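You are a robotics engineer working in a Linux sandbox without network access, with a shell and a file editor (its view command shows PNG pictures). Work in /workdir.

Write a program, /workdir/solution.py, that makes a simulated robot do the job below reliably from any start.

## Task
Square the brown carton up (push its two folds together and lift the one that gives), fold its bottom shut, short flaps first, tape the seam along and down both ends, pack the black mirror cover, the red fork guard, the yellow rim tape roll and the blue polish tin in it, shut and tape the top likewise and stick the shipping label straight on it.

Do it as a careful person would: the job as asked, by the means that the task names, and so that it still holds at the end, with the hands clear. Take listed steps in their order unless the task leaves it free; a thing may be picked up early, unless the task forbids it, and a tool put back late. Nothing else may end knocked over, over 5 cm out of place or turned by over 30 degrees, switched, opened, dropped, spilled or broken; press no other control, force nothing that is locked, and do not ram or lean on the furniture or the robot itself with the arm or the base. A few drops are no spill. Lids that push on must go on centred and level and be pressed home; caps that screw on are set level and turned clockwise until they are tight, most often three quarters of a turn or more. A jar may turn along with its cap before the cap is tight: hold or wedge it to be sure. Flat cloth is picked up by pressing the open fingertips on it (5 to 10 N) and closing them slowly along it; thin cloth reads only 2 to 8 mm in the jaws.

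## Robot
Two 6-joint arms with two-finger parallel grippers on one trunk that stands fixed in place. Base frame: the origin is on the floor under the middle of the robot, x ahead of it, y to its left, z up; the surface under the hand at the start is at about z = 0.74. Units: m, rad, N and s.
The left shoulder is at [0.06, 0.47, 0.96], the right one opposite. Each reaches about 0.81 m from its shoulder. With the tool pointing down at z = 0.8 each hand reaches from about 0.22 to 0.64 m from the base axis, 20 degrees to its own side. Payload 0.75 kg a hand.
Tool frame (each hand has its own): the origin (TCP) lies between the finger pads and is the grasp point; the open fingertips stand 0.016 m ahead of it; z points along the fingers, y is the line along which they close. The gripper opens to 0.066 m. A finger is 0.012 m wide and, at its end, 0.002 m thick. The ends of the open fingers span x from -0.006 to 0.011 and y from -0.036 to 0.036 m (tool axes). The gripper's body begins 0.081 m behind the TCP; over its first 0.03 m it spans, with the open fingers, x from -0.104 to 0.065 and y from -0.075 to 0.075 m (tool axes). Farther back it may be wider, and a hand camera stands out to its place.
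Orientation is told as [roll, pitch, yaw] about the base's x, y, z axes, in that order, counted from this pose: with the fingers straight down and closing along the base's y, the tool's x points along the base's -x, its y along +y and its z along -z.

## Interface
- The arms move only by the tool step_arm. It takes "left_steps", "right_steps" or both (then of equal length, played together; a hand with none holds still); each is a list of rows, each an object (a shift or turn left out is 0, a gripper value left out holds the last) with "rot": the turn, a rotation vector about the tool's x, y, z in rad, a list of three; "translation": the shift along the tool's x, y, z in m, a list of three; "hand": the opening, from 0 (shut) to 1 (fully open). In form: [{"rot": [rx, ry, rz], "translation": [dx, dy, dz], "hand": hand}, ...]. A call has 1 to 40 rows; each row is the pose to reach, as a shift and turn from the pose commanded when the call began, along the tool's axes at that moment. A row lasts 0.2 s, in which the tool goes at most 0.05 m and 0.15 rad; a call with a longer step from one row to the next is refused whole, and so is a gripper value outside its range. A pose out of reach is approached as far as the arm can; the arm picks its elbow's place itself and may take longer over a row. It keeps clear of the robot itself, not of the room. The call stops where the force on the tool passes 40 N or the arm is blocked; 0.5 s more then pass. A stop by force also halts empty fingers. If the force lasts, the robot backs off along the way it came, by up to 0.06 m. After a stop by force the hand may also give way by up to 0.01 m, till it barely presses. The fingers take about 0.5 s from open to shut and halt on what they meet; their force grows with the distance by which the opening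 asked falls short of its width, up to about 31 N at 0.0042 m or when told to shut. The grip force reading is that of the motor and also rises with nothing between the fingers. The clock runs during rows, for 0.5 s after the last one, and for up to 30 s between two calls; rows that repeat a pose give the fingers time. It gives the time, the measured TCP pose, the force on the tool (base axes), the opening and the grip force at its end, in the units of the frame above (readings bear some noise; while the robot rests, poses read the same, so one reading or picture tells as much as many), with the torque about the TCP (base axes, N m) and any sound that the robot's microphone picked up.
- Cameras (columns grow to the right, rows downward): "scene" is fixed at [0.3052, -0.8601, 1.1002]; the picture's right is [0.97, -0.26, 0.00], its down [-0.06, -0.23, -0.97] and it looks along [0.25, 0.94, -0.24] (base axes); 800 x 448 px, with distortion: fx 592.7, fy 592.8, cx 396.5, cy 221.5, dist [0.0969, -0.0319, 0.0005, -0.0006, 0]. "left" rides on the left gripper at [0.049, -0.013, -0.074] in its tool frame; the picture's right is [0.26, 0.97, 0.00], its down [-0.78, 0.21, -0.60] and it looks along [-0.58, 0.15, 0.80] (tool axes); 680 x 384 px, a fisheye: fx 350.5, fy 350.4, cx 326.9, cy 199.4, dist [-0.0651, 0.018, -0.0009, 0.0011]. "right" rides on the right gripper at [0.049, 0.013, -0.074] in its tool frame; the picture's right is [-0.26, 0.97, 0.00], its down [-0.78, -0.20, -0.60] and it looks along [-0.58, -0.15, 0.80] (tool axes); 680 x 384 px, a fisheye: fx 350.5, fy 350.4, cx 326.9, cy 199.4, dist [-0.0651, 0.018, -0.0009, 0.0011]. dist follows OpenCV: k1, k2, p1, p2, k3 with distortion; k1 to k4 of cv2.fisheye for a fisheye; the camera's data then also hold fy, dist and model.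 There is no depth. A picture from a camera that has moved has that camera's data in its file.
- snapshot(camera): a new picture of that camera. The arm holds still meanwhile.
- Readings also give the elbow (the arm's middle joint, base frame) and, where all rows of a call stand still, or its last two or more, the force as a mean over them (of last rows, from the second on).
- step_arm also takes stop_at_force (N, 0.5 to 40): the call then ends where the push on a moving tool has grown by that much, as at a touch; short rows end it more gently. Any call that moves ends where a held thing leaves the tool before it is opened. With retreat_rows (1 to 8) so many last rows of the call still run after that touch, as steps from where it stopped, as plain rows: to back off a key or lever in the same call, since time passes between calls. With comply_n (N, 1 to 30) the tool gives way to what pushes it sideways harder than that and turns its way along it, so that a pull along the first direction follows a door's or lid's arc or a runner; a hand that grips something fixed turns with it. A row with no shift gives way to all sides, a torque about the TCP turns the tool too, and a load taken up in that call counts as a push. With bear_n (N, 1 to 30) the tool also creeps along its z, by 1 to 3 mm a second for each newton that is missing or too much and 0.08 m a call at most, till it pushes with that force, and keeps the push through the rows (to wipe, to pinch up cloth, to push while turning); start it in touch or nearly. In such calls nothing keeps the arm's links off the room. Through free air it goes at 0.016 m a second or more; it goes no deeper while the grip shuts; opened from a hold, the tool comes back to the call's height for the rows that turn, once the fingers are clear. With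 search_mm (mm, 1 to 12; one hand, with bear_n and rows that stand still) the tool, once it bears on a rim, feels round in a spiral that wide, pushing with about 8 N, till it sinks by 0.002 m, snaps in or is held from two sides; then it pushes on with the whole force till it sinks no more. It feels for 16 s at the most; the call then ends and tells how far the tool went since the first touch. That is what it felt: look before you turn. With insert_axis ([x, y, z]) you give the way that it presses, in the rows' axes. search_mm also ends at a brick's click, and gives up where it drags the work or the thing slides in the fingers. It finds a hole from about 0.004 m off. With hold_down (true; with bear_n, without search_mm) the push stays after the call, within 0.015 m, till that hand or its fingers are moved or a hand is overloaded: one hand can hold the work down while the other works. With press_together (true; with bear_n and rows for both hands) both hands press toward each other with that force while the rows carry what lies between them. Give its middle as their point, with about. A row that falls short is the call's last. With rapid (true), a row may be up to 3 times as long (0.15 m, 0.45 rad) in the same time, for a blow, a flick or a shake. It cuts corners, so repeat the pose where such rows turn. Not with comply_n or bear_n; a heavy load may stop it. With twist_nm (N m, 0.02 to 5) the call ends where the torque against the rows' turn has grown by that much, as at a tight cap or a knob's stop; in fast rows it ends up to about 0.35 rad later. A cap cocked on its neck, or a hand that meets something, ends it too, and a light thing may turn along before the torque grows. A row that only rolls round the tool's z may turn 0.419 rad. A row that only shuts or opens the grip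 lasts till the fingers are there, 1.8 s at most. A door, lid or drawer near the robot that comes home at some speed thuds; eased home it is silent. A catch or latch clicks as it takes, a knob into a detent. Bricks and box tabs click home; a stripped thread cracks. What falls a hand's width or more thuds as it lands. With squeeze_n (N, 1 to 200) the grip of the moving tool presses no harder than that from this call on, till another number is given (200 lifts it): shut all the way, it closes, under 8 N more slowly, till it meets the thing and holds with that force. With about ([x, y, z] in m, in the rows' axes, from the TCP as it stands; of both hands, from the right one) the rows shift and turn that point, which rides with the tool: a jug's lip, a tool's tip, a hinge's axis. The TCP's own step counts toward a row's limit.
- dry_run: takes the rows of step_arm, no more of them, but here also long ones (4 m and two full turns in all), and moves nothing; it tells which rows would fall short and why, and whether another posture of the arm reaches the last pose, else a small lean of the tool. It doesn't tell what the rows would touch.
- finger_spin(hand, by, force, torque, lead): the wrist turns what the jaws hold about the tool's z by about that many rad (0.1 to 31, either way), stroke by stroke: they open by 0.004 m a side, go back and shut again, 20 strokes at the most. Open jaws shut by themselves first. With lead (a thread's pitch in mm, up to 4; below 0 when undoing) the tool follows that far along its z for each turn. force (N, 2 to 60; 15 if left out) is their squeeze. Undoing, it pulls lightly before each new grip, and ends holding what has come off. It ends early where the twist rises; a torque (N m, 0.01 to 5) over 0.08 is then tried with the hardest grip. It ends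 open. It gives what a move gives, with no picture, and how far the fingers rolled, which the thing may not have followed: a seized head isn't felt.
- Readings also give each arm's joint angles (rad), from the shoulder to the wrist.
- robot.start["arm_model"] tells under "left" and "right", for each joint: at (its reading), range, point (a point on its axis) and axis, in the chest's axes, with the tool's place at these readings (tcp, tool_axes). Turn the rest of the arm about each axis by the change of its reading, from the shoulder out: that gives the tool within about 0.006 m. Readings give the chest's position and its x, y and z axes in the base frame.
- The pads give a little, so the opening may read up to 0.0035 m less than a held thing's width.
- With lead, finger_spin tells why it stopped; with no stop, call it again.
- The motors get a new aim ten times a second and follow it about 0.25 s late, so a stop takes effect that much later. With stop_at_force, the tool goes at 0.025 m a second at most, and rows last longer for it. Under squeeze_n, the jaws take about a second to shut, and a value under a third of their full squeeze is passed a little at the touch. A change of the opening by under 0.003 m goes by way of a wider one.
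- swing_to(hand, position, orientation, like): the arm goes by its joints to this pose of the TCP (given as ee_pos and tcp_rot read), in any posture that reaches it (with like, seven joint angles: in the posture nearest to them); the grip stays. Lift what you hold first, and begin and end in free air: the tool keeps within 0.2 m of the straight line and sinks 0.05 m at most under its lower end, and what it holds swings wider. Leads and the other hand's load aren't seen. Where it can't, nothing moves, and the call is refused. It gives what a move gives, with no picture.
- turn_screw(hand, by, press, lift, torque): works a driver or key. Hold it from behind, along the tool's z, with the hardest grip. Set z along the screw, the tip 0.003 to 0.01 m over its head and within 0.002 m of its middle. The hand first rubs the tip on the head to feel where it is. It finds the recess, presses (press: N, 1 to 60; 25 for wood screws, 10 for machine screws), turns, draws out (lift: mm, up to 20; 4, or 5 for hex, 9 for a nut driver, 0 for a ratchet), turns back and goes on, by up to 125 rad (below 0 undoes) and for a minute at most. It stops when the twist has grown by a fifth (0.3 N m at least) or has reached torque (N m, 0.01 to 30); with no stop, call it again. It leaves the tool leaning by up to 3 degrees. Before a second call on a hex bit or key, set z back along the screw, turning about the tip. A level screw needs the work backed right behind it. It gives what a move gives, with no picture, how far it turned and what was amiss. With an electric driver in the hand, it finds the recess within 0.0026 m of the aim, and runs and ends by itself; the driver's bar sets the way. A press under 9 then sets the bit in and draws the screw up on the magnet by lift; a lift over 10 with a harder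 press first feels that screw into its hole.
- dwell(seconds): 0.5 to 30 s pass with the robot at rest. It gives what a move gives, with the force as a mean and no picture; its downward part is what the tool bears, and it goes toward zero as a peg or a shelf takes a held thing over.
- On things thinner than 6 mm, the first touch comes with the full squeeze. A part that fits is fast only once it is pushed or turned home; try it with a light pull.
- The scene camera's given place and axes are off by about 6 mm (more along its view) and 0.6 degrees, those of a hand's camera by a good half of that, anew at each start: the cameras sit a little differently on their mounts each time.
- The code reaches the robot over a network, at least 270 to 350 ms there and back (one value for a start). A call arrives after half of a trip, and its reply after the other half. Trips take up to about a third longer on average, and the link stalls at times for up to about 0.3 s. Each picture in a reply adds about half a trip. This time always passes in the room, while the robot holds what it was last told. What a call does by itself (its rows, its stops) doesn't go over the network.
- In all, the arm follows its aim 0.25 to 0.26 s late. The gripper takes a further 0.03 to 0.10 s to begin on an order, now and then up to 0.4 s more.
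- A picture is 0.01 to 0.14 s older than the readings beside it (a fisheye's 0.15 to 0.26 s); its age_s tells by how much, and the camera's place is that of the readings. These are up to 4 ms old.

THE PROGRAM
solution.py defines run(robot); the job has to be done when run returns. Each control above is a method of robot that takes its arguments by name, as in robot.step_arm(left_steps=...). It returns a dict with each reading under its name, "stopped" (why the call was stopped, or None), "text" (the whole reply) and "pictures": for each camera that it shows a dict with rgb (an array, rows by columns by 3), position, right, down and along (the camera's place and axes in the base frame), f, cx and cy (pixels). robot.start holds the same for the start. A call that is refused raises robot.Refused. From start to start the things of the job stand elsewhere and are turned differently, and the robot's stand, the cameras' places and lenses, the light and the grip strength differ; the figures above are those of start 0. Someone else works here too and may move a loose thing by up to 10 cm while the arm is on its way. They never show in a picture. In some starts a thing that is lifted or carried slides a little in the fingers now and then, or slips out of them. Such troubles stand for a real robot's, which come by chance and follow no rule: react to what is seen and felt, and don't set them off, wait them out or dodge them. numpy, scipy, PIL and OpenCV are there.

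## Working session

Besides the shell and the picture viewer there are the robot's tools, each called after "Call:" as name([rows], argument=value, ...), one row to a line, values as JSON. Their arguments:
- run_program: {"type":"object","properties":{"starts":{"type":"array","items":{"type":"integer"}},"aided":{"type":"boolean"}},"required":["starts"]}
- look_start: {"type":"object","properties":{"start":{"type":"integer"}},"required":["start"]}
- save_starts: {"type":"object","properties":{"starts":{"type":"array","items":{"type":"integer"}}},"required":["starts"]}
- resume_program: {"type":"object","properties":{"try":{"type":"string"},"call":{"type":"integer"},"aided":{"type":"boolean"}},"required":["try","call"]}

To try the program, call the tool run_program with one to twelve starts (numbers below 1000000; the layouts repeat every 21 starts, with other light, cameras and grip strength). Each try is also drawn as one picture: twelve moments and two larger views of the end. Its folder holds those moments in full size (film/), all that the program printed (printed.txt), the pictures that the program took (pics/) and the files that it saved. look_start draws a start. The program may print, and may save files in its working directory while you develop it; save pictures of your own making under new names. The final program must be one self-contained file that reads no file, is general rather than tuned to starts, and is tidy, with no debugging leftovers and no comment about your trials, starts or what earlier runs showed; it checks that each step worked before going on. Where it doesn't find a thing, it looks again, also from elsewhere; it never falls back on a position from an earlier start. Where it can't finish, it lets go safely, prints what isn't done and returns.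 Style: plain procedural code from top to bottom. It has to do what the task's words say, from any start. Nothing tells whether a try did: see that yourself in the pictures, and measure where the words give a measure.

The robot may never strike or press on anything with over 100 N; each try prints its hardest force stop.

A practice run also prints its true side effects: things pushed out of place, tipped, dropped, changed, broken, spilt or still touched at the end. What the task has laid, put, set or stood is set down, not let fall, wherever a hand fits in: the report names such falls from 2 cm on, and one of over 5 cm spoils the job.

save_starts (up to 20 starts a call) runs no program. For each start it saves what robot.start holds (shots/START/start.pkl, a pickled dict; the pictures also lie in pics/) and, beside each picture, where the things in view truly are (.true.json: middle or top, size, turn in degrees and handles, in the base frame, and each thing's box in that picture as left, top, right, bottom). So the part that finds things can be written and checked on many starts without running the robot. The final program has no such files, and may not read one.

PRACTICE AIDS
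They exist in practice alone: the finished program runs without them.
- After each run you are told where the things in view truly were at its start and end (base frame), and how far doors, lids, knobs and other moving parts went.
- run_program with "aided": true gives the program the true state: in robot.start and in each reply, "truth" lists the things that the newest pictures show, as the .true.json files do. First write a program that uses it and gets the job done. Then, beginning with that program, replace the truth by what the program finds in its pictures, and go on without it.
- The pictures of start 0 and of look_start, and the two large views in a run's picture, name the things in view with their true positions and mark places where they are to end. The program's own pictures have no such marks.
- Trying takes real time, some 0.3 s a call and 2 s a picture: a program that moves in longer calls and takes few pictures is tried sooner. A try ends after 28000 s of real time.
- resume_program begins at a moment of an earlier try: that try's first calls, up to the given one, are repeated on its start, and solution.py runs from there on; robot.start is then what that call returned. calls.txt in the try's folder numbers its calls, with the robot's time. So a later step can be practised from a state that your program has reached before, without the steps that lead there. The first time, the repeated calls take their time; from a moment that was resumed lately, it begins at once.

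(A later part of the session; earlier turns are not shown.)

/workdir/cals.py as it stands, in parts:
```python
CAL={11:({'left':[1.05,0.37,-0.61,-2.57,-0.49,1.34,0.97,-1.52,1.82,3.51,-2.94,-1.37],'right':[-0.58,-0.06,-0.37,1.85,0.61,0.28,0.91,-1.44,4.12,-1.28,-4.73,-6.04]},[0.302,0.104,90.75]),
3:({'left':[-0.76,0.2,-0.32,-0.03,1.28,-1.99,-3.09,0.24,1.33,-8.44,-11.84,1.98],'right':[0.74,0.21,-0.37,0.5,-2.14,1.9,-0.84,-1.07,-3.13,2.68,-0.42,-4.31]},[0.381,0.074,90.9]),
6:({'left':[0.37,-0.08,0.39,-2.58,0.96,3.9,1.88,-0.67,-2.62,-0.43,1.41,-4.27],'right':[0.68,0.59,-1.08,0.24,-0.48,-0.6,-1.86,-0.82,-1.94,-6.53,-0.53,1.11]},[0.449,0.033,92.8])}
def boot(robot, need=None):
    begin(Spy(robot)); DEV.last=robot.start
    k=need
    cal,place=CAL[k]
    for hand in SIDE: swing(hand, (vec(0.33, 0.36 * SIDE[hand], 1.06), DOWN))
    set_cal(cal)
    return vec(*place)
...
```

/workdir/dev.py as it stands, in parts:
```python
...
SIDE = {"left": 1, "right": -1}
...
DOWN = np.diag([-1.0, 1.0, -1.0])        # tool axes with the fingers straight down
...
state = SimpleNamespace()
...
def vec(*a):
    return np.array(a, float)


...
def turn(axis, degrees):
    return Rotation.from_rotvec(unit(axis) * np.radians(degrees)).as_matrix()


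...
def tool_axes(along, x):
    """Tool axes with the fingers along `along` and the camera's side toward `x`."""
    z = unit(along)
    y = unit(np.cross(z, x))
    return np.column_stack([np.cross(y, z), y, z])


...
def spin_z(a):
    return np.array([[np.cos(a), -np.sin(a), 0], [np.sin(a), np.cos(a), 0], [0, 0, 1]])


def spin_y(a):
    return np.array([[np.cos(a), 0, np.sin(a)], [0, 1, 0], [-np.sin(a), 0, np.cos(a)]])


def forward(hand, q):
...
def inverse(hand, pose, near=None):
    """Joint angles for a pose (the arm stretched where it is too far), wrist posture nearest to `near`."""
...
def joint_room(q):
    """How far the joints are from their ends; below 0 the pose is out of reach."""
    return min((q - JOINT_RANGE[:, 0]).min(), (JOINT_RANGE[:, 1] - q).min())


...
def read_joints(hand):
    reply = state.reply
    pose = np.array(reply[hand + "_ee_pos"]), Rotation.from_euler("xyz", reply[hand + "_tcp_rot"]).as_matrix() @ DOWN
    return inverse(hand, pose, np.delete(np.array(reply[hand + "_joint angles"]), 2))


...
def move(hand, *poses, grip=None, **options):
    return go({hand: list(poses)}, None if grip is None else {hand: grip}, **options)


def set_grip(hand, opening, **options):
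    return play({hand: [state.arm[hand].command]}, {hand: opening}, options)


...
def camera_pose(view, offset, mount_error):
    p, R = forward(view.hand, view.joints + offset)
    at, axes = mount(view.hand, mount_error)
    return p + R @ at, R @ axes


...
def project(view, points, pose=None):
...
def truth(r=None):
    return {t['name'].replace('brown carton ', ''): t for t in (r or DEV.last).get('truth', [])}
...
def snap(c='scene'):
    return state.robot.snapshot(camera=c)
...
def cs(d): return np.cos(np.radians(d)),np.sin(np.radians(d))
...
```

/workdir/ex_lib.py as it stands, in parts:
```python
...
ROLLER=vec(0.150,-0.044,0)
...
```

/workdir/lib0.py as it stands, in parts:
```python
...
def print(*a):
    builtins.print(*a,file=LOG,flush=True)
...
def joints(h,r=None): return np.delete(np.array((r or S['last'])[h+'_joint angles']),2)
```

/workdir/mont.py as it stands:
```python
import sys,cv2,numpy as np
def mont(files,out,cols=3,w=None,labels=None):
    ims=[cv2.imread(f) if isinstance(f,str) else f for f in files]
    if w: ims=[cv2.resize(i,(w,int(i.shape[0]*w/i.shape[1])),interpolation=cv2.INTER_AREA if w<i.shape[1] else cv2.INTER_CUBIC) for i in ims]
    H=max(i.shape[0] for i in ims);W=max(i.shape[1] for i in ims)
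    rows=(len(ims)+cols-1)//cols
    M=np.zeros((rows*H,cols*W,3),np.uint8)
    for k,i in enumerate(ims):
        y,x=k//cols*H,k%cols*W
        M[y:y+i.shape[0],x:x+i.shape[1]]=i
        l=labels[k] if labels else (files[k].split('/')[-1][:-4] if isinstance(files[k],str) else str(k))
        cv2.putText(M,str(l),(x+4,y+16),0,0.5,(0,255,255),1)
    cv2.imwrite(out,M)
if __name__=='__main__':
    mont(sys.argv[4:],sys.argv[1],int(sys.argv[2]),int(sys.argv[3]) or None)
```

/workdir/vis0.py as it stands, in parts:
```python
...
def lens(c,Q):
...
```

View /workdir/tmp/m1.png

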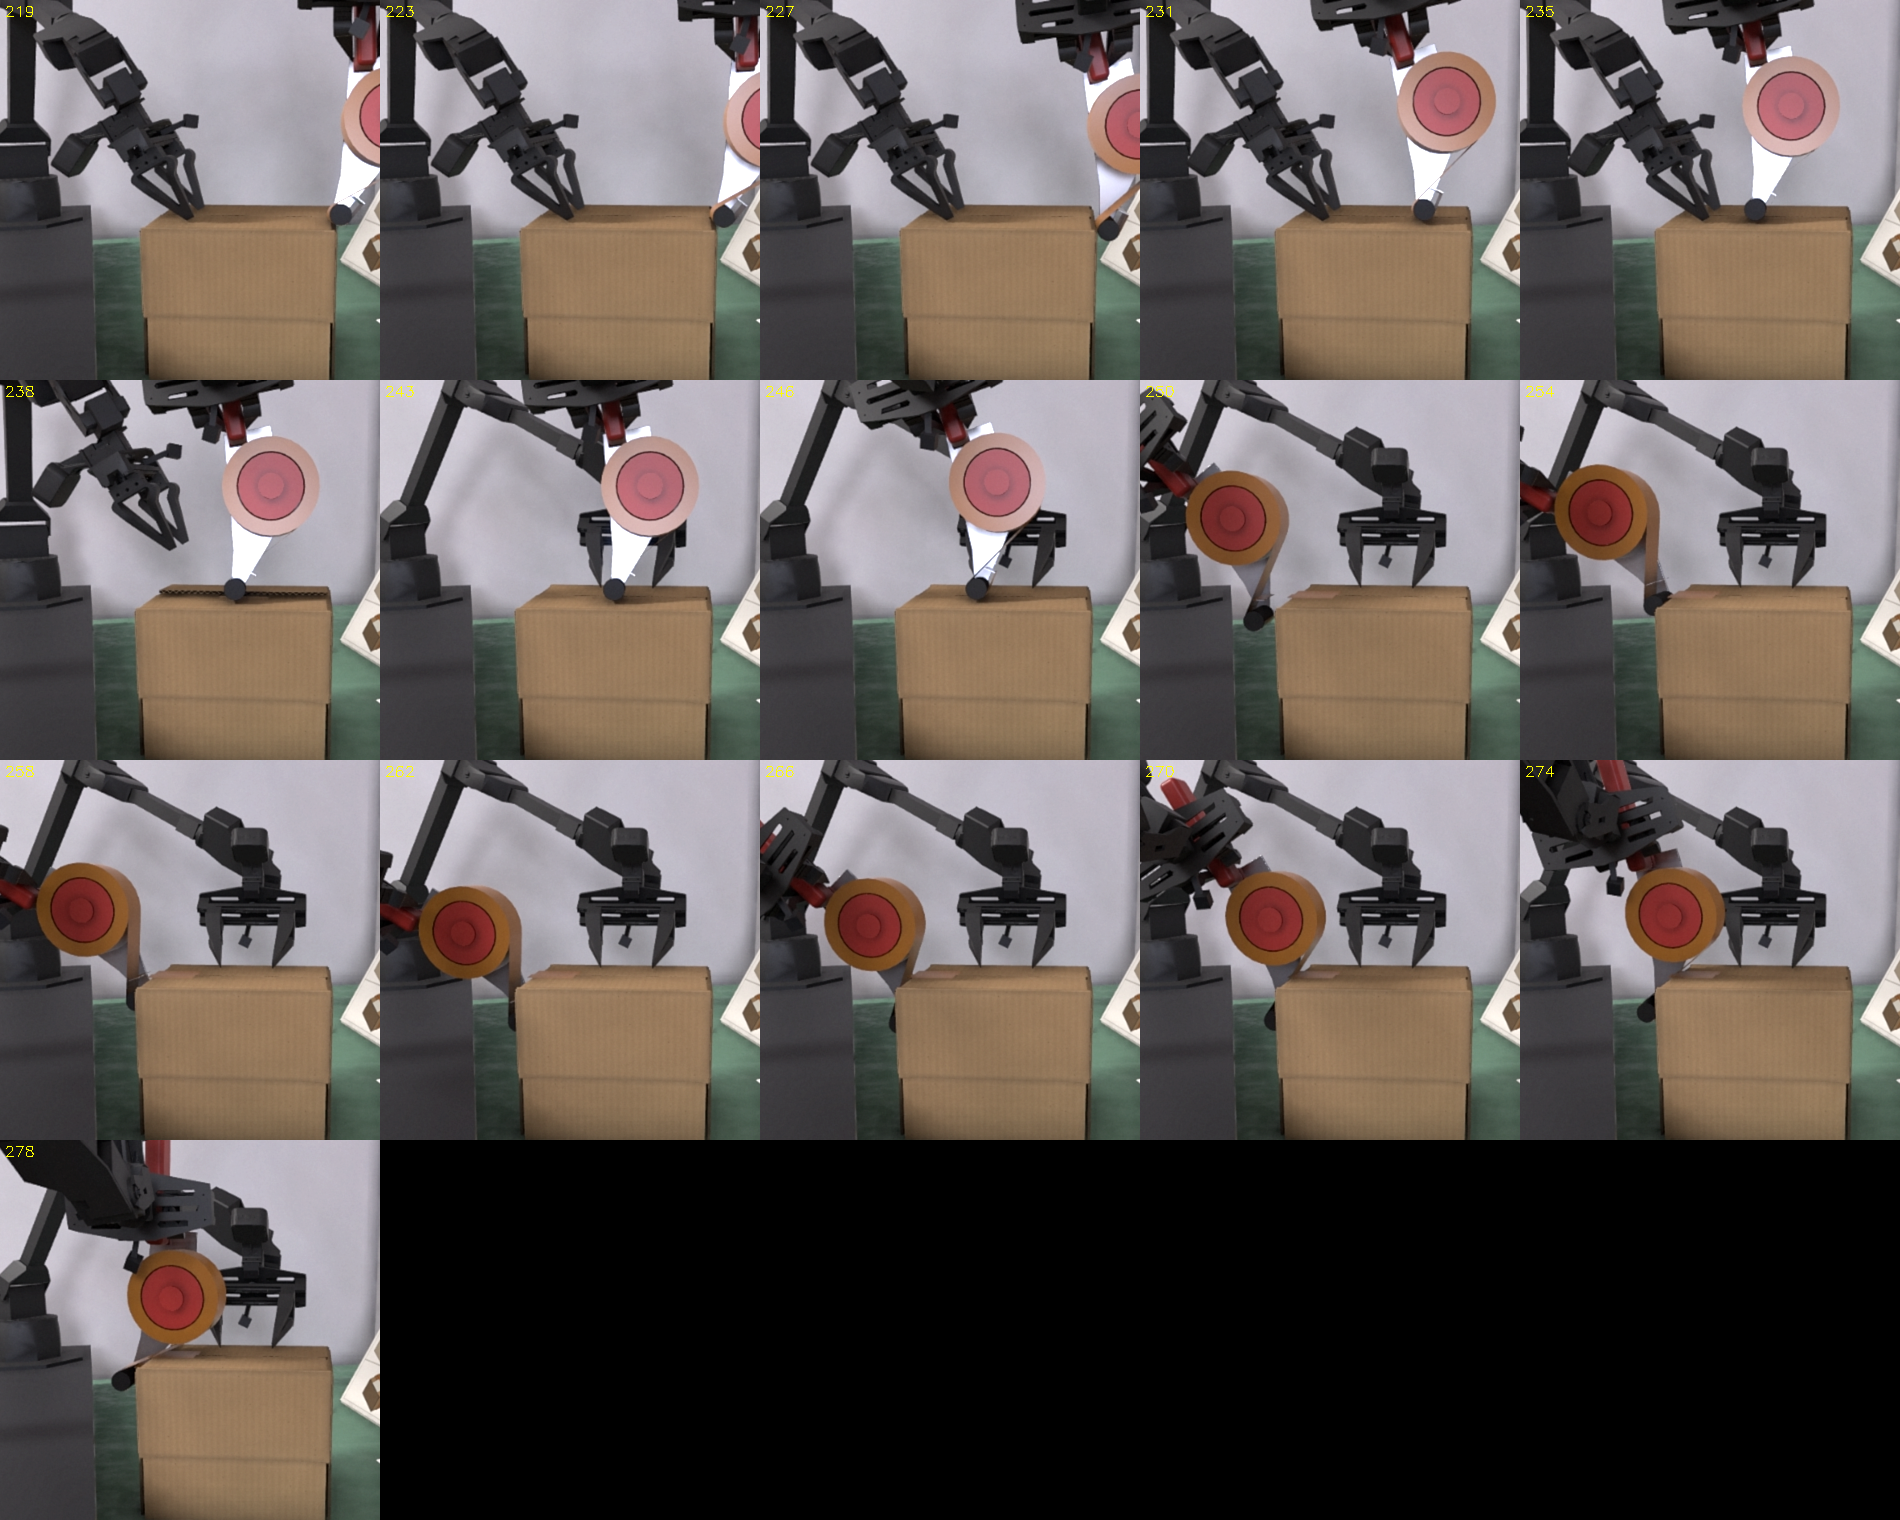

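```bash
cd /workdir
ls; cat src/b_vision.py; cat cals.py
```

```text
__pycache__
cals.py
dev.py
ex_lib.py
exp.py
exp_sq.py
kin.py
last.py
lay.py
lg
lib0.py
mk
mont.py
ortho.py
pics
runs
sc.py
shots
solution.py
src
start0
t1.py
t10.py
t2.py
t3.py
t4.py
t5.py
t6.py
t7.py
t8.py
t9.py
tmp
vis0.py


# ---------------------------------------------------------------- cameras

def nominal_mount(hand):
    s = SIDE[hand]
    along = unit(vec(-0.577, 0.153 * s, 0.802))
    right = unit(np.cross(np.cross(along, vec(0.256 * s, 0.9666, 0)), along))
    return vec(0.0487, -0.0128 * s, -0.0738), np.column_stack([right, np.cross(along, right), along])


def mount(hand, error):
    p, R = nominal_mount(hand)
    return p + error[:3], from_rotvec(error[3:]) @ R


def camera_pose(view, offset, mount_error):
    p, R = forward(view.hand, view.joints + offset)
    at, axes = mount(view.hand, mount_error)
    return p + R @ at, R @ axes


def look(hand):
    """A picture from a hand's camera, with its true pose and its colours relative to the table's green."""
    picture = state.robot.snapshot(camera=hand)["pictures"][hand]
    at, axes = nominal_mount(hand)
    R = Rotation.from_matrix(np.column_stack([picture["right"], picture["down"], picture["along"]])).as_matrix() @ axes.T
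    view = SimpleNamespace(hand=hand, lens=picture, joints=inverse(hand, (picture["position"] - R @ at, R), read_joints(hand)))
    view.pose = camera_pose(view, state.arm[hand].offset, state.arm[hand].mount)
    view.rgb = cv2.GaussianBlur(picture["rgb"].astype(np.float32), (0, 0), 0.8)
    logs = np.log(cv2.GaussianBlur(view.rgb, (0, 0), 0.9) + 4)
    tone = np.dstack([logs[..., 0] - logs[..., 1], logs[..., 2] - logs[..., 1], logs[..., 1]])
    if hand not in state.white:
        green = (tone[..., 0] < -0.1) & (tone[..., 1] < -0.04) & (view.rgb[..., 1] > 45)
        state.white[hand] = np.median(tone[green], axis=0)
    view.tone = tone - state.white[hand].astype(np.float32)
    return view


def is_table(tone):
    return (np.hypot(tone[..., 0], tone[..., 1]) < 0.13) & (tone[..., 2] > -1.0)


def is_card(tone):
    return (tone[..., 0] > 0.37) & (tone[..., 0] < 0.66) & (tone[..., 1] < -0.05) & (tone[..., 1] > -0.4)


def project(view, points, pose=None):
    p, R = pose or view.pose
    c, k = view.lens, view.lens["dist"]
    Q = (np.atleast_2d(points) - p) @ R
    r = np.hypot(Q[:, 0], Q[:, 1]) + 1e-12
    t = np.arctan2(r, Q[:, 2])
    t2 = np.minimum(t * t, 2.5)
    s = t * (1 + t2 * (k[0] + t2 * (k[1] + t2 * (k[2] + t2 * k[3])))) / r
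    return np.column_stack([Q[:, 0] * s * c["f"] + c["cx"], Q[:, 1] * s * c["fy"] + c["cy"]])


def rays(view, pixels):
    c, k = view.lens, view.lens["dist"]
    pixels = np.atleast_2d(pixels)
    x, y = (pixels[:, 0] - c["cx"]) / c["f"], (pixels[:, 1] - c["cy"]) / c["fy"]
    t = d = np.hypot(x, y) + 1e-12
    for _ in range(10):
        t = d / (1 + t ** 2 * (k[0] + t ** 2 * (k[1] + t ** 2 * (k[2] + t ** 2 * k[3]))))
    return np.column_stack([x / d * np.sin(t), y / d * np.sin(t), np.cos(t)]) @ view.pose[1].T


def on_level(view, pixels, z):
    d = rays(view, pixels)
    return view.pose[0] + d * ((z - view.pose[0][2]) / np.minimum(d[:, 2], -1e-3))[:, None]


def sample(image, pixels, outside=0.0):
    """Picture values at an array of pixels (rows by columns by 2)."""
    pixels = pixels.astype(np.float32)
    return cv2.remap(image, pixels[..., 0], pixels[..., 1], cv2.INTER_LINEAR, borderValue=(outside,) * 3)


def dotted(lines, spacing=0.006):
    """Points along lines (from, to, outward) with each point's direction and outward side."""
    parts = []
    for a, b, out in lines:
        n = max(3, int(np.linalg.norm(b - a) / spacing))
        parts.append((np.linspace(a, b, n), np.tile(unit(b - a), (n, 1)), np.tile(out, (n, 1))))
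    return [np.concatenate(column) for column in zip(*parts)]


def find_edges(view, dots, reach, strength, pose=None):
    """Seek the edge across each dot, up to `reach` pixels away. Gives its pixel, its normal and whether it was found.

    strength(rgb, tone) scores each place of the profiles, which run outward in half pixels."""
    points, along, out = dots
    middle = project(view, points, pose)
    normal = (project(view, points + along * 1e-4, pose) - middle)[:, ::-1] * vec(1, -1)
    normal /= np.linalg.norm(normal, axis=1, keepdims=True) + 1e-12
    normal *= np.where(((project(view, points + out * 1e-4, pose) - middle) * normal).sum(1) < 0, -1, 1)[:, None]
    steps = np.arange(-reach - 8, reach + 8.1, 0.5)
    pixels = middle[:, None] + normal[:, None] * steps[None, :, None]
    score = strength(sample(view.rgb, pixels), sample(view.tone, pixels, -9.0))
    k, best = np.arange(len(points)), score[:, 16:-16].argmax(1) + 16
    a, b, c = score[k, best - 1], score[k, best], score[k, best + 1]
    fine = np.where((a > 0) & (c > 0), np.clip((a - c) / np.minimum(2 * (a - 2 * b + c), -1e-6), -1, 1), 0)
    return middle + normal * (steps[best] + 0.5 * fine)[:, None], normal, b > 1


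def misfit(view, points, edges, pose=None):
    pixels, normal, found = edges
    return ((project(view, points, pose) - pixels) * normal).sum(1) * found


def ahead(profiles, pixels):
    """The profiles' values so many pixels farther out."""
    return np.roll(profiles, -int(2 * pixels), axis=1)


def fall(profiles):
    return ahead(profiles, -1) - ahead(profiles, 1)


def card_on_table(rgb, tone):
    card, table = is_card(tone), is_table(tone)
    return fall(rgb[..., 0]) / 10 * (ahead(card, -3) & ahead(card, -5) & (ahead(table, 3) | ahead(table, 6)))


def finger_edge(rgb, tone):
    light = rgb.max(2)
    return -fall(light) / 8 * (ahead(tone[..., 2], -3) < -0.55)


# ---------------------------------------------------------------- calibration

def finger_dots():
    """Outline of the open fingertips, in the tool frame."""
    lines = []
    for s in (1, -1):
        back, a, b, pad = (vec(x, y * s, z) for x, y, z in ((0.014, 0.0487, -0.012), (0.0094, 0.0331, 0.016),
                                                          (-0.001, 0.033, 0.016), (-0.0116, 0.0359, -0.014)))
        lines += [(0.8 * a + 0.2 * b, 0.2 * a + 0.8 * b, vec(0, -s, 1)), (0.9 * b + 0.1 * pad, pad, vec(-1, -s, 0)),
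                  (0.9 * a + 0.1 * back, back, vec(1, 0, 0.5))]
    return dotted(lines, 0.0015)


def flat_dots(place):
    """Outline of the flat carton's upper face; place is (x, y, heading from its right fold to its left)."""
    lines = [(vec(-0.1795, -0.045, 0.0128), vec(-0.1795, 0.045, 0.0128), -X)]
    for s in (1, -1):
        lines += [(vec(0.173, 0.123 * s, 0.0075), vec(0.037, 0.123 * s, 0.012), Y * s),
                  (vec(0.023, 0.1266 * s, 0.0128), vec(-0.17, 0.1266 * s, 0.0128), Y * s),
                  (vec(0.1785, 0.055 * s, 0.0072), vec(0.1785, 0.118 * s, 0.0072), X),
                  (vec(-0.1756, 0.058 * s, 0.0128), vec(-0.1756, 0.12 * s, 0.0128), -X)]
    points, along, out = (a @ spin_z(np.radians(place[2])).T for a in dotted(lines))
    return points + vec(place[0], place[1], TABLE), along, out


def survey(views, test, z, cell=0.005):
    """A map of the table at height z: +1 where `test` holds, -1 where bare table shows. Rows go along x."""
    xs, ys = np.arange(0.05, 0.85, cell), np.arange(-0.55, 0.7, cell)
    grid = np.dstack([*np.meshgrid(xs, ys, indexing="ij"), np.full((len(xs), len(ys)), z)])
    votes = np.zeros(grid.shape[:2], np.float32)
    for view in views:
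        tone = sample(view.tone, project(view, grid.reshape(-1, 3)).reshape(len(xs), len(ys), 2), -9.0)
        votes += test(tone).astype(np.float32) - is_table(tone)
    return np.sign(votes), grid


def rough_flat(views):
    """Where the flat carton lies, to a centimetre or two, or None."""
    votes, grid = survey(views, is_card, TABLE + 0.01)
    span = np.arange(-56, 57) * 0.005
    dx, dy = np.meshgrid(span, span, indexing="ij")
    best = (0.3, None)
    for angle in range(30, 151, 3):
        a, b = unit(turn(Z, angle) @ X)[:2]
        beyond = np.maximum(np.abs(dx * a + dy * b) - 0.179, np.abs(dy * a - dx * b) - 0.125)
        kernel = (beyond < 0) - 0.7 * ((beyond > 0) & (beyond < 0.03))
        score = cv2.filter2D(votes, -1, (kernel / (beyond < 0).sum()).astype(np.float32), borderType=cv2.BORDER_CONSTANT)
        i, j = np.unravel_index(score.argmax(), score.shape)
        if score[i, j] > best[0]:
            best = (score[i, j], vec(grid[i, j, 0], grid[i, j, 1], angle))
    return best[1]


def facing(hand, R, target, distance):
    """The tool pose with axes R whose camera looks at `target`, drawn toward the shoulder till it is in reach."""
    at, axes = nominal_mount(hand)
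    pose = placed(at + axes[:, 2] * distance, R, target)
    home = vec(0.33, 0.33 * SIDE[hand], 1.0)
    for t in np.linspace(0, 1, 21):
        trial = pose[0] + (home - pose[0]) * t, R
        if joint_room(inverse(hand, trial)) > 0.1:
            break
    return trial


def park(hand):
    move(hand, (vec(0.3, 0.42 * SIDE[hand], 1.04), DOWN))


def mount_shift(views):
    """How the camera sits on its hand, from the fingertips' outline in the mean of the pictures."""
    mean = SimpleNamespace(lens=views[0].lens, rgb=np.mean([v.rgb for v in views], 0), tone=np.mean([v.tone for v in views], 0))
    dots, error = finger_dots(), np.zeros(6)
    for reach in (25, 14, 6, 3):
        edges = find_edges(mean, dots, reach, finger_edge, mount(views[0].hand, error))
        error = least_squares(lambda e: np.r_[misfit(mean, dots[0], edges, mount(views[0].hand, e)), e[:3] / 0.002, e[3:] / 0.003],
                              error, loss="soft_l1").x
    return error, lambda e: misfit(mean, dots[0], edges, mount(views[0].hand, e))


def fit_arms(views, place):
    """Joint offsets, camera mounts and the flat carton's place from pictures of it. Also gives each picture's fit."""
    fingers = {hand: mount_shift([v for v in views if v.hand == hand]) for hand in SIDE}
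    part = {"left": slice(3, 15), "right": slice(15, 27)}
    spread = np.r_[np.radians([0.6, 0.6, 0.6, 2.5, 1.5, 3.0]), [0.004] * 3, [0.006] * 3]
    x = np.r_[place, np.zeros(6), fingers["left"][0], np.zeros(6), fingers["right"][0]]

    def pose(view, x):
        return camera_pose(view, x[part[view.hand]][:6], x[part[view.hand]][6:])

    def errors(x):
        points = flat_dots(x[:3])[0]
        return np.concatenate([misfit(v, points, e, pose(v, x)) * 0.5 for v, e in zip(views, edges)]
                              + [np.r_[fingers[hand][1](x[part[hand]][6:]), x[part[hand]] / spread] for hand in SIDE])

    for reach in (45, 25, 12, 5, 3):
        dots = flat_dots(x[:3])
        edges = [find_edges(v, dots, reach, card_on_table, pose(v, x)) for v in views]
        x = least_squares(errors, x, loss="soft_l1", f_scale=max(1.0, reach / 10), max_nfev=8,
                          x_scale=np.r_[0.01, 0.01, 1, spread, spread]).x
    dots = flat_dots(x[:3])
    edges = [find_edges(v, dots, 20, card_on_table, pose(v, x)) for v in views]
    fits = [(np.abs(misfit(v, dots[0], e, pose(v, x)))[e[2]] < 2.5).sum() / max(e[2].sum(), 20) for v, e in zip(views, edges)]
    return x[:3], {hand: x[part[hand]] for hand in SIDE}, np.array(fits)


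def overview():
    """Pictures of the whole table from above."""
    views = []
    for y, yaw in ((0.36, 0), (0.2, -35)):
        go({hand: [(vec(0.38, y * s, 1.06), turn(Z, yaw * s) @ turn(Y, 25) @ DOWN)] for hand, s in SIDE.items()}, rest=1)
        views += [look(hand) for hand in SIDE]
    return views


def calibrate():
    """Learn the arms' true joint angles and camera mounts from the flat carton. Gives the carton's place."""
    for hand in SIDE:
        swing(hand, (vec(0.33, 0.36 * SIDE[hand], 1.06), DOWN))
    for _ in range(3):
        place = rough_flat(overview())
        if place is None:
            continue
        views = []
        for hand, s in SIDE.items():
            park("right" if hand == "left" else "left")
            for lean, pitch, roll in ((55, 0, -20), (50, -15, -90), (20, 15, -80), (5, 20, 0), (30, 0, 50), (60, 10, 60)):
                R = turn(X, -lean * s) @ turn(Y, pitch) @ DOWN @ turn(Z, roll * s)
                pose = facing(hand, R, vec(place[0], place[1], TABLE), 0.33)
                move(hand, (np.maximum(pose[0], vec(0.24, -1, 0.89)), R), rest=1)
                views.append(look(hand))
        park("right")
        place, arms, fits = fit_arms(views, place)
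        if fits.min() > 0.6:
            for hand in SIDE:
                arm = state.arm[hand]
                arm.offset, arm.mount = arms[hand][:6], arms[hand][6:]
                arm.target = arm.target + arm.offset
            return place
    raise Trouble("the flat carton was not found")
CAL={11:({'left':[1.05,0.37,-0.61,-2.57,-0.49,1.34,0.97,-1.52,1.82,3.51,-2.94,-1.37],'right':[-0.58,-0.06,-0.37,1.85,0.61,0.28,0.91,-1.44,4.12,-1.28,-4.73,-6.04]},[0.302,0.104,90.75]),
3:({'left':[-0.76,0.2,-0.32,-0.03,1.28,-1.99,-3.09,0.24,1.33,-8.44,-11.84,1.98],'right':[0.74,0.21,-0.37,0.5,-2.14,1.9,-0.84,-1.07,-3.13,2.68,-0.42,-4.31]},[0.381,0.074,90.9]),
6:({'left':[0.37,-0.08,0.39,-2.58,0.96,3.9,1.88,-0.67,-2.62,-0.43,1.41,-4.27],'right':[0.68,0.59,-1.08,0.24,-0.48,-0.6,-1.86,-0.82,-1.94,-6.53,-0.53,1.11]},[0.449,0.033,92.8])}
def boot(robot, need=None):
    begin(Spy(robot)); DEV.last=robot.start
    k=need
    cal,place=CAL[k]
    for hand in SIDE: swing(hand, (vec(0.33, 0.36 * SIDE[hand], 1.06), DOWN))
    set_cal(cal)
    return vec(*place)
def which(robot):
    t=truth(robot.start)['brown carton']; c=np.array(t['centre'])+0.075*turn(Z,t['yaw'])@X
    return min(CAL,key=lambda k:np.linalg.norm(np.array(CAL[k][1][:2])-c[:2]))
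```

```bash
cd /workdir && cat > t11.py <<'EOF'
# fit joint offsets with truth boxes over all start-3 views
from dev import *
import glob,itertools
exec(open('cals.py').read())
V=[]
for f in sorted(glob.glob('runs/0[123][0-9]_start3/view*.pkl')):
    d=pickle.load(open(f,'rb')); v=SimpleNamespace(**d); v.f=f; v.lens={k:x for k,x in v.lens.items() if k!='rgb'}
    v.obs=[]
    for t in v.truth:
        if t['name'] in ('blue polish tin','yellow rim tape roll','black mirror cover','red fork guard','shipping label','label feeder') and 'box' in t:
            b=t['box']
            P=np.array(list(itertools.product((-.5,.5),repeat=3)))*t['size']@turn(Z,t['yaw']).T+t['centre']
            v.obs.append((t['name'],P,np.array(b,float)))
    if v.obs: V.append(v)
print(len(V))
def res(v,x):
    pose=camera_pose(v,x[:6],x[6:12]); out=[]
    for n,P,b in v.obs:
        p=project(v,P,pose); r=np.r_[p.min(0),p.max(0)]-b
        ok=(b>1)&(b<np.array([678,382,678,382])); out.append(r*ok*(ok.all()))
    return np.concatenate(out)
for h in SIDE:
    W=[v for v in V if v.hand==h]
    x0=np.r_[np.radians(CAL[3][0][h][:6]),np.array(CAL[3][0][h][6:])/1000]
    for v in W[::max(1,len(W)//14)]:
        r=res(v,x0); print(h,v.f[5:],v.joints.round(1),r[r!=0].round(0)[:12])
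EOF
python3 t11.py
```

```text
0
```

```bash
cd /workdir && python3 - <<'EOF'
import pickle,glob
f=sorted(glob.glob('runs/032*/view*.pkl'))[3]; d=pickle.load(open(f,'rb')); print(d['hand'],d['truth'][:3])
EOF
ls runs/032*/pics | tail -8; head -c 600 t3.py; grep -l box t*.py
```

```text
right [{'name': 'brown carton', 'centre': [0.385, 0.038, 0.866], 'size': [0.21, 0.101, 0.004], 'yaw': 160.0, 'tilt': 90, 'foot_top_z': [0.816, 0.917]}, {'name': 'black mirror cover', 'centre': [0.309, 0.455, 0.755], 'size': [0.102, 0.049, 0.03], 'yaw': -99.0, 'tilt': 0, 'foot_top_z': [0.74, 0.77]}, {'name': 'brown carton inside', 'top': [0.359, -0.034, 0.911], 'size': [0.198, 0.138], 'yaw': 160.0}]
222_right.json
222_right.png
224_left.json
224_left.png
225_scene.json
225_scene.png
226_right.json
226_right.png
from lib0 import *
exec(open('vis0.py').read())
from mont import mont
def mount(h):
    s=SIDE[h]; al=unit(V(-0.577,0.153*s,0.802)); ri=V(0.256*s,0.9666,0); ri=unit(ri-al*(ri@al))
    return V(0.0487,-0.0128*s,-0.074),np.column_stack([ri,np.cross(al,ri),al])
def model(m,h):
    P=[];G=[];N=[]
    for k,s in enumerate((1,-1)):
        v=m.reshape(2,2,4,2)[int(h=="right"),k]; o,a,b,i=[V(x,y*s,z) for (x,y),z in zip(v,(-.012,.016,.016,-.014))]
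        for p,q,n,k in [(a*.8+b*.2,a*.2+b*.8,V(0,-s,1),6),(b*.9+i*.1,i,V(-1,-s,0),12),(a*.9+o*.1,o,V(1,0,0.5),12)]:
            P+=list(np.linspace(p,q,k));t11.py
t5.py
```

```bash
cd /workdir && cp exp.py exp_tape1.py && cat > exp.py <<'EOF'
def run(robot):
    boot(robot,3)
    h='left'; p=vec(0.444,0.308,0.761)
    move(h,(p+0.1*Z,DOWN),grip=1); move(h,(p,DOWN),pace=0.012); set_grip(h,0); move(h,(p+0.25*Z,DOWN))
    rng=np.random.default_rng(1); D=[]
    while len(D)<45:
        el=rng.uniform(0,100); hd=rng.uniform(-110,10); z=turn(Z,hd)@vec(cs(el)[0],0,-cs(el)[1])
        R=tool_axes(z,turn(Z,hd)@vec(-cs(el)[1],0,-cs(el)[0]))@turn(Z,rng.uniform(-120,120))
        p=vec(rng.uniform(0.3,0.58),rng.uniform(-0.05,0.4),rng.uniform(0.92,1.1))
        q0=state.arm[h].target; q=inverse(h,(p,R),q0)
        if joint_room(q)<0.15: continue
        way=[forward(h,q0+(q-q0)*t) for t in np.linspace(0,1,12)[1:]]
        if min(w[0][2] for w in way)<0.9 or min(w[0][0] for w in way)<0.27 or min(w[0][1] for w in way)<-0.1: continue
        if not move(h,*way,rest=2): continue
        snap(h); t=truth().get('blue polish tin')
        if t: D.append((read_joints(h),t['centre'],state.arm[h].way.copy(),state.arm[h].target.copy()))
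        pickle.dump(D,open('mocap.pkl','wb'))
EOF
./mk
```

```text
(no output)
```

Call:
run_program(starts=[3], aided=true)

```text
start 3: the program ran to its end; ended at 263 s after 96 calls; force stops 0; side effects: ct polish is still touched; picture: runs/034_start3/film.png
truly, at the start (base frame, m): brown carton middle [0.38, 0.145, 0.742], turned -90.0 degrees; black mirror cover middle [0.309, 0.455, 0.755], turned -99.0 degrees; brown carton inside top [0.335, 0.145, 0.818], turned -90.0 degrees; red fork guard middle [0.476, 0.427, 0.753], turned 81.0 degrees; yellow rim tape roll middle [0.571, 0.298, 0.75], turned 113.0 degrees; blue polish tin middle [0.444, 0.308, 0.754], turned 96.0 degrees; shipping label middle [0.535, -0.185, 0.815], turned -90.0 degrees; brown carton back bottom flap middle [0.291, -0.005, 0.751], turned to 0.0 degrees (shut 90.0, open 0.0); brown carton right bottom flap middle [0.295, -0.035, 0.744], turned to -0.0 degrees (shut 90.0, open 0.0); brown carton back wall middle [0.38, -0.005, 0.751], turned to 178.0 degrees (shut 90.0, open 0.0); brown carton right wall middle [0.38, -0.035, 0.744], turned to 2.0 degrees (shut 90.0, open 0.0); brown carton front bottom flap middle [0.291, 0.145, 0.742], turned to 0.0 degrees (shut 90.0, open 0.0); brown carton left bottom flap middle [0.295, 0.175, 0.748], turned to 0.0 degrees (shut 90.0, open 0.0); brown carton back top flap middle [0.469, -0.005, 0.751], turned to 0.0 degrees (shut 90.0, open 0.0); brown carton right top flap middle [0.465, -0.035, 0.744], turned to -0.0 degrees (shut 90.0, open 0.0); brown carton left wall middle [0.38, 0.175, 0.748], turned to 2.0 degrees (shut 90.0, open 0.0)
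truly, at the end (base frame, m): black mirror cover middle [0.309, 0.455, 0.755], turned -99.0 degrees; brown carton inside top [0.335, 0.145, 0.818], turned -90.0 degrees; red fork guard middle [0.476, 0.427, 0.753], turned 81.0 degrees; yellow rim tape roll middle [0.571, 0.298, 0.75], turned 113.0 degrees; blue polish tin middle [0.344, 0.072, 0.983], turned 26.0 degrees; shipping label middle [0.535, -0.185, 0.815], turned -90.0 degrees; brown carton back wall middle [0.38, -0.005, 0.751], turned to 178.0 degrees (shut 90.0, open 0.0); brown carton back bottom flap middle [0.291, -0.005, 0.751], turned to 0.0 degrees (shut 90.0, open 0.0); brown carton front bottom flap middle [0.291, 0.145, 0.742], turned to 0.0 degrees (shut 90.0, open 0.0); brown carton left wall middle [0.38, 0.175, 0.748], turned to 2.0 degrees (shut 90.0, open 0.0); brown carton left bottom flap middle [0.295, 0.175, 0.748], turned to 0.0 degrees (shut 90.0, open 0.0); brown carton right wall middle [0.38, -0.035, 0.744], turned to 2.0 degrees (shut 90.0, open 0.0); brown carton right bottom flap middle [0.295, -0.035, 0.744], turned to -0.0 degrees (shut 90.0, open 0.0); brown carton back top flap middle [0.469, -0.005, 0.751], turned to 0.0 degrees (shut 90.0, open 0.0); brown carton front top flap middle [0.469, 0.145, 0.742], turned to 0.0 degrees (shut 90.0, open 0.0); brown carton left top flap middle [0.465, 0.175, 0.748], turned to 0.0 degrees (shut 90.0, open 0.0)
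truly, parts that move: brown carton back bottom flap turns from 90 (shut) to 0 (open) degrees: 0 at the start, 0 to 0 on the way, 0 at the end; brown carton right bottom flap turns from 90 (shut) to 0 (open) degrees: -0 at the start, -0 to -0 on the way, -0 at the end; brown carton back wall turns from 90 (shut) to 0 (open) degrees: 178 at the start, 178 to 178 on the way, 178 at the end; brown carton right wall turns from 90 (shut) to 0 (open) degrees: 2 at the start, 2 to 2 on the way, 2 at the end; brown carton front bottom flap turns from 90 (shut) to 0 (open) degrees: 0 at the start, 0 to 0 on the way, 0 at the end; brown carton left bottom flap turns from 90 (shut) to 0 (open) degrees: 0 at the start, 0 to 0 on the way, 0 at the end; brown carton back top flap turns from 90 (shut) to 0 (open) degrees: 0 at the start, 0 to 0 on the way, 0 at the end; brown carton right top flap turns from 90 (shut) to 0 (open) degrees: -0 at the start, -0 to -0 on the way, -0 at the end
```

```bash
cd /workdir && ./lg 200 | head; cat > t11.py <<'EOF'
from dev import *
import glob
exec(open('cals.py').read())
D=pickle.load(open(sorted(glob.glob('runs/*/mocap.pkl'))[-1],'rb')); h='left'
Q=np.array([d[0] for d in D]); C=np.array([d[1] for d in D]); Wy=np.array([d[2] for d in D])
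def lev(q):
    """gravity torque per joint for unit mass at: elbow, wrist, gripper com"""
    def pts(q):
        p,R=forward(h,q); w=p-0.1997*R[:,2]
        s=1; Rr=spin_z(-s*q[0])@spin_y(q[1]); e=vec(0.06,0.47,0.96)+Rr@vec(0.0595,0,0.3)
        return 9.81*(0.9*e[2]+0.9*w[2]+0.75*(w+0.085*R[:,2]-0.012*R[:,0])[2])
    return -np.array([pts(q+1e-5*e)-pts(q) for e in np.eye(6)])/1e-5
T=np.array([lev(q) for q in Q])
def pred(off,g):
    out=[]
    for q,o in zip(Q,off):
        p,R=forward(h,q+o); out.append(p+R@g)
    return np.array(out)
def rep(tag,f,x0):
    r=least_squares(lambda x:np.r_[(f(x)-C).ravel()*1000,x*0.01],x0,loss='soft_l1'); e=(f(r.x)-C)*1000
    print(tag,'rms',np.sqrt((e**2).mean(0)).round(1),'max',np.abs(e).max().round(1),r.x.round(2)); return e
o0=np.radians(CAL[3][0][h][:6]); O=np.ones((len(Q),1))
print(CAL[3][0][h][:6],len(Q))
e=rep('cal',lambda x:pred(O*o0,x/1000),np.zeros(3)); print('mean',e.mean(0))
rep('offs',lambda x:pred(O*np.radians(x[3:]),x[:3]/1000),np.zeros(9))
rep('flex',lambda x:pred(np.radians(x[3:9]+T*x[9:]),x[:3]/1000),np.zeros(15))
rep('sign',lambda x:pred(np.radians(x[3:9]+np.tanh(T/0.05)*x[9:]),x[:3]/1000),np.zeros(15))
rep('way',lambda x:pred(np.radians(x[3:9]+Wy*x[9:]),x[:3]/1000),np.zeros(15))
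rep('flex+way',lambda x:pred(np.radians(x[3:9]+T*x[9:15]+Wy*x[15:]),x[:3]/1000),np.zeros(21))
print(T.mean(0),T.std(0))
EOF
python3 t11.py
```

```text
/workdir/runs/034_start3
[-0.76, 0.2, -0.32, -0.03, 1.28, -1.99] 45
cal rms [2.9 4.  2.3] max 8.1 [-0.27 -2.14  7.17]
mean [1.247 3.267 0.277]
offs rms [2.2 1.9 2. ] max 9.1 [-0.52  0.04  6.42 -0.21  0.44 -0.66 -0.1   1.33  0.  ]
flex rms [2.1 1.9 1.8] max 8.2 [-0.32 -0.07  6.2  -0.2   0.64 -0.51 -0.17  1.3   0.05 -0.   -0.02 -0.03 -0.86  0.13 -7.53]
sign rms [2.1 2.  1.9] max 8.8 [ -0.31  -0.     6.27  -0.21   0.24  -0.33  -0.17   1.3    0.03   0.     0.24  -0.33  -0.21  -0.03 -15.63]
way rms [2.  1.8 1.9] max 8.4 [ -0.45   0.06   6.08  -0.19   0.49  -0.68  -0.16   1.36  -0.11  -0.07  -0.03  -0.01   0.13  -0.06 -17.06]
flex+way rms [2.1 1.8 1.7] max 7.4 [ -0.02  -0.31   5.75  -0.19   0.77  -0.22  -0.2    1.31  -0.08   0.    -0.02  -0.1   -1.3   -0.     2.22  -0.07  -0.04  -0.07   0.03  -0.06 -72.11]
[ 0.     8.03   4.623 -0.089  0.146  0.013] [0.    1.7   0.57  0.249 0.298 0.043]
```

```bash
cd /workdir && cat >> t11.py <<'EOF'
e=rep('offs',lambda x:pred(O*np.radians(x[3:]),x[:3]/1000),np.zeros(9))
for q,r,t in zip(Q,e,T):
    p,R=forward(h,q); print(q.round(1),'tool',(R.T@r).round(0),'base',r.round(0),'down',(R.T@-Z).round(1))
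EOF
python3 t11.py | tail -46
```

```text
offs rms [2.2 1.9 2. ] max 9.1 [-0.52  0.04  6.42 -0.21  0.44 -0.66 -0.1   1.33  0.  ]
[ 0.8  0.7  0.8 -0.5  1.2  2.5] tool [-0.  1.  0.] base [-1.  0. -1.] down [0.  0.6 0.8]
[ 1.1  0.4  1.5 -1.1  0.8  2.4] tool [ 1. -0. -1.] base [-1. -1. -0.] down [0.5 0.6 0.5]
[ 0.6 -0.6  2.7 -0.4 -0.5  0.5] tool [-1. -1. -0.] base [-1. -0.  1.] down [1.  0.2 0. ]
[ 0.5  0.2  1.5 -2.7 -1.2  0.8] tool [ 1. -1. -0.] base [ 0.  1. -0.] down [ 0.1 -0.5  0.9]
[ 1.   0.5  1.4 -1.5  0.7  1. ] tool [1. 0. 0.] base [ 0.  1. -1.] down [ 0.7 -0.6  0.3]
[ 0.8  0.6  1.3 -1.3  0.2  0.2] tool [ 1.  1. -1.] base [0. 2. 0.] down [ 0.3 -0.9  0.4]
[ 0.7 -0.1  1.6  0.   1.6 -0.7] tool [ 0. -1.  0.] base [-1.  0. -0.] down [ 0. -0.  1.]
[ 0.6 -0.   2.  -0.1  1.1 -0.1] tool [ 2. -0. -0.] base [-1.  1. -0.] down [ 0.1 -0.1  1. ]
[ 0.9  0.3  1.5  0.1  1.3 -2.3] tool [0. 1. 1.] base [ 0. -1. -1.] down [ 0.  -0.1  1. ]
[ 1.   0.2  1.6  0.2  1.  -0.2] tool [ 0. -1.  1.] base [-1. -0. -1.] down [0.3 0.2 0.9]
[ 0.4  0.1  2.3 -0.3 -0.7  0.8] tool [ 1.  0. -1.] base [-1.  0. -1.] down [0.8 0.5 0.2]
[ 0.7  0.3  1.6 -0.   1.2 -1.2] tool [ 1. -0.  0.] base [ 0.  1. -0.] down [ 0.  -0.1  1. ]
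[ 0.4  0.1  1.6  0.3  1.3 -0.8] tool [ 2. -0. -1.] base [-1.  2.  0.] down [0.3 0.2 0.9]
[ 0.9  0.1  1.7 -0.5  0.9  0. ] tool [ 0. -0. -0.] base [-1.  0.  0.] down [ 0.3 -0.4  0.9]
[ 0.5  0.2  2.   1.8  0.9 -1.3] tool [ 1. -0. -0.] base [-1.  0. -0.] down [0.6 0.8 0.2]
[ 0.7  0.3  1.7  2.7 -0.6 -1.5] tool [1. 0. 0.] base [-1. -1. -1.] down [0.4 0.5 0.8]
[ 0.4  0.3  1.6  1.4  0.6 -0.4] tool [ 1.  0. -1.] base [-2.  1. -0.] down [0.4 0.9 0.3]
[ 0.9  0.1  1.4 -0.2  1.2  0.4] tool [ 2. -1. -1.] base [-2. -0. -0.] down [ 0.5 -0.   0.9]
[ 1.   0.1  2.2 -1.5  1.   1.2] tool [ 0. -0. -1.] base [-1. -0.  0.] down [ 0.5 -0.8  0.4]
[-0.1  0.1  2.1 -1.7 -1.4  0.7] tool [ 1.  0. -1.] base [ 0.  1. -0.] down [ 1.  -0.2  0.2]
[ 0.9  0.3  1.9 -1.8  1.   2.1] tool [ 1.  1. -0.] base [-0.  1. -1.] down [ 1.  -0.1  0.1]
[ 0.6  0.4  1.5 -1.4 -1.   0.5] tool [ 1. -0.  0.] base [ 0. -0. -1.] down [ 0.8 -0.6  0.1]
[ 0.7  0.4  1.9 -0.4 -0.5  1.8] tool [ 0.  1. -0.] base [-0.  0. -1.] down [0.  1.  0.2]
[ 0.3  0.3  1.8 -1.5 -1.3  2.5] tool [ 1.  0. -1.] base [-1.  1. -1.] down [0.2 1.  0.1]
[ 0.6  0.4  1.9 -0.9 -0.8  2.4] tool [ 1. -0.  0.] base [-1. -0.  0.] down [-0.2  1.   0.2]
[ 0.2  0.5  1.6 -2.  -1.3  0.1] tool [ 1. -1. -0.] base [ 0.  1. -1.] down [ 0.5 -0.7  0.5]
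[ 0.5  0.6  1.7 -1.2 -0.6  1.1] tool [ 1.  1. -1.] base [-0.  1. -1.] down [0.9 0.2 0.4]
[0.3 0.7 0.8 0.1 1.6 0.3] tool [2. 2. 0.] base [-2.  2. -1.] down [-0.   0.1  1. ]
[ 0.4  0.6  1.8  2.   0.8 -1.7] tool [ 1.  0. -0.] base [-1.  0. -1.] down [0.7 0.6 0.3]
[ 0.7  0.   2.1  1.7  0.1 -2. ] tool [-1. -0.  0.] base [ 0. -1.  1.] down [ 0.9 -0.2  0.5]
[ 1.   0.3  1.3 -0.   1.6 -1.4] tool [-2. -0.  0.] base [-2. -1. -0.] down [-0.   0.1  1. ]
[ 0.3  0.6  1.   0.4  1.4 -0.7] tool [0. 0. 0.] base [-0.  0. -0.] down [0.4 0.2 0.9]
[-0.3  0.5  2.1  1.   1.7 -1.4] tool [ 1.  0. -1.] base [-0.  1. -1.] down [0.3 0.9 0.1]
[ 0.3  0.2  1.9  1.5  1.  -2. ] tool [-4. -0.  1.] base [ 0. -2.  3.] down [0.9 0.1 0.4]
[ 0.7  0.3  1.9  1.  -0.4  0.2] tool [-5.  0.  0.] base [2. 3. 2.] down [0.5 0.8 0.3]
[ 0.5  0.3  2.2 -0.7 -0.7  1. ] tool [-4.  0.  1.] base [ 3. -0.  3.] down [0.8 0.5 0.3]
[ 0.6  0.2  1.9 -1.1 -0.5  1.3] tool [-4. -0.  0.] base [ 2. -1.  3.] down [0.9 0.3 0.3]
[ 0.8  0.2  1.6 -1.9 -0.4  1.6] tool [-4. -1.  1.] base [-0. -3.  3.] down [ 0.9 -0.1  0.4]
[ 0.3  0.4  1.  -0.   1.4  0.8] tool [-6.  2.  1.] base [5. 4. 0.] down [0.3 0.2 0.9]
[ 0.7  0.4  1.9 -0.5 -0.5  0.9] tool [-7. -1.  1.] base [ 4. -1.  6.] down [0.8 0.5 0.3]
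[0.6 0.5 1.4 0.  0.5 0.5] tool [-6.  1.  1.] base [6. 1. 3.] down [0.6 0.3 0.7]
[ 0.2 -0.2  1.7  0.1  1.5  0.3] tool [-6.  0.  0.] base [6. 0. 0.] down [0.1 0.1 1. ]
[ 0.8  0.2  1.6  0.3  1.  -1.5] tool [-8. -0.  1.] base [-5. -6.  1.] down [ 0.3 -0.3  0.9]
[0.7 0.6 1.  0.1 1.2 0. ] tool [-6. -0.  1.] base [ 5. -4.  1.] down [0.4 0.1 0.9]
[ 0.9  0.   2.2 -0.9 -0.3  0.7] tool [-11.  -1.   2.] base [ 0. -7.  9.] down [ 0.9 -0.1  0.4]
```

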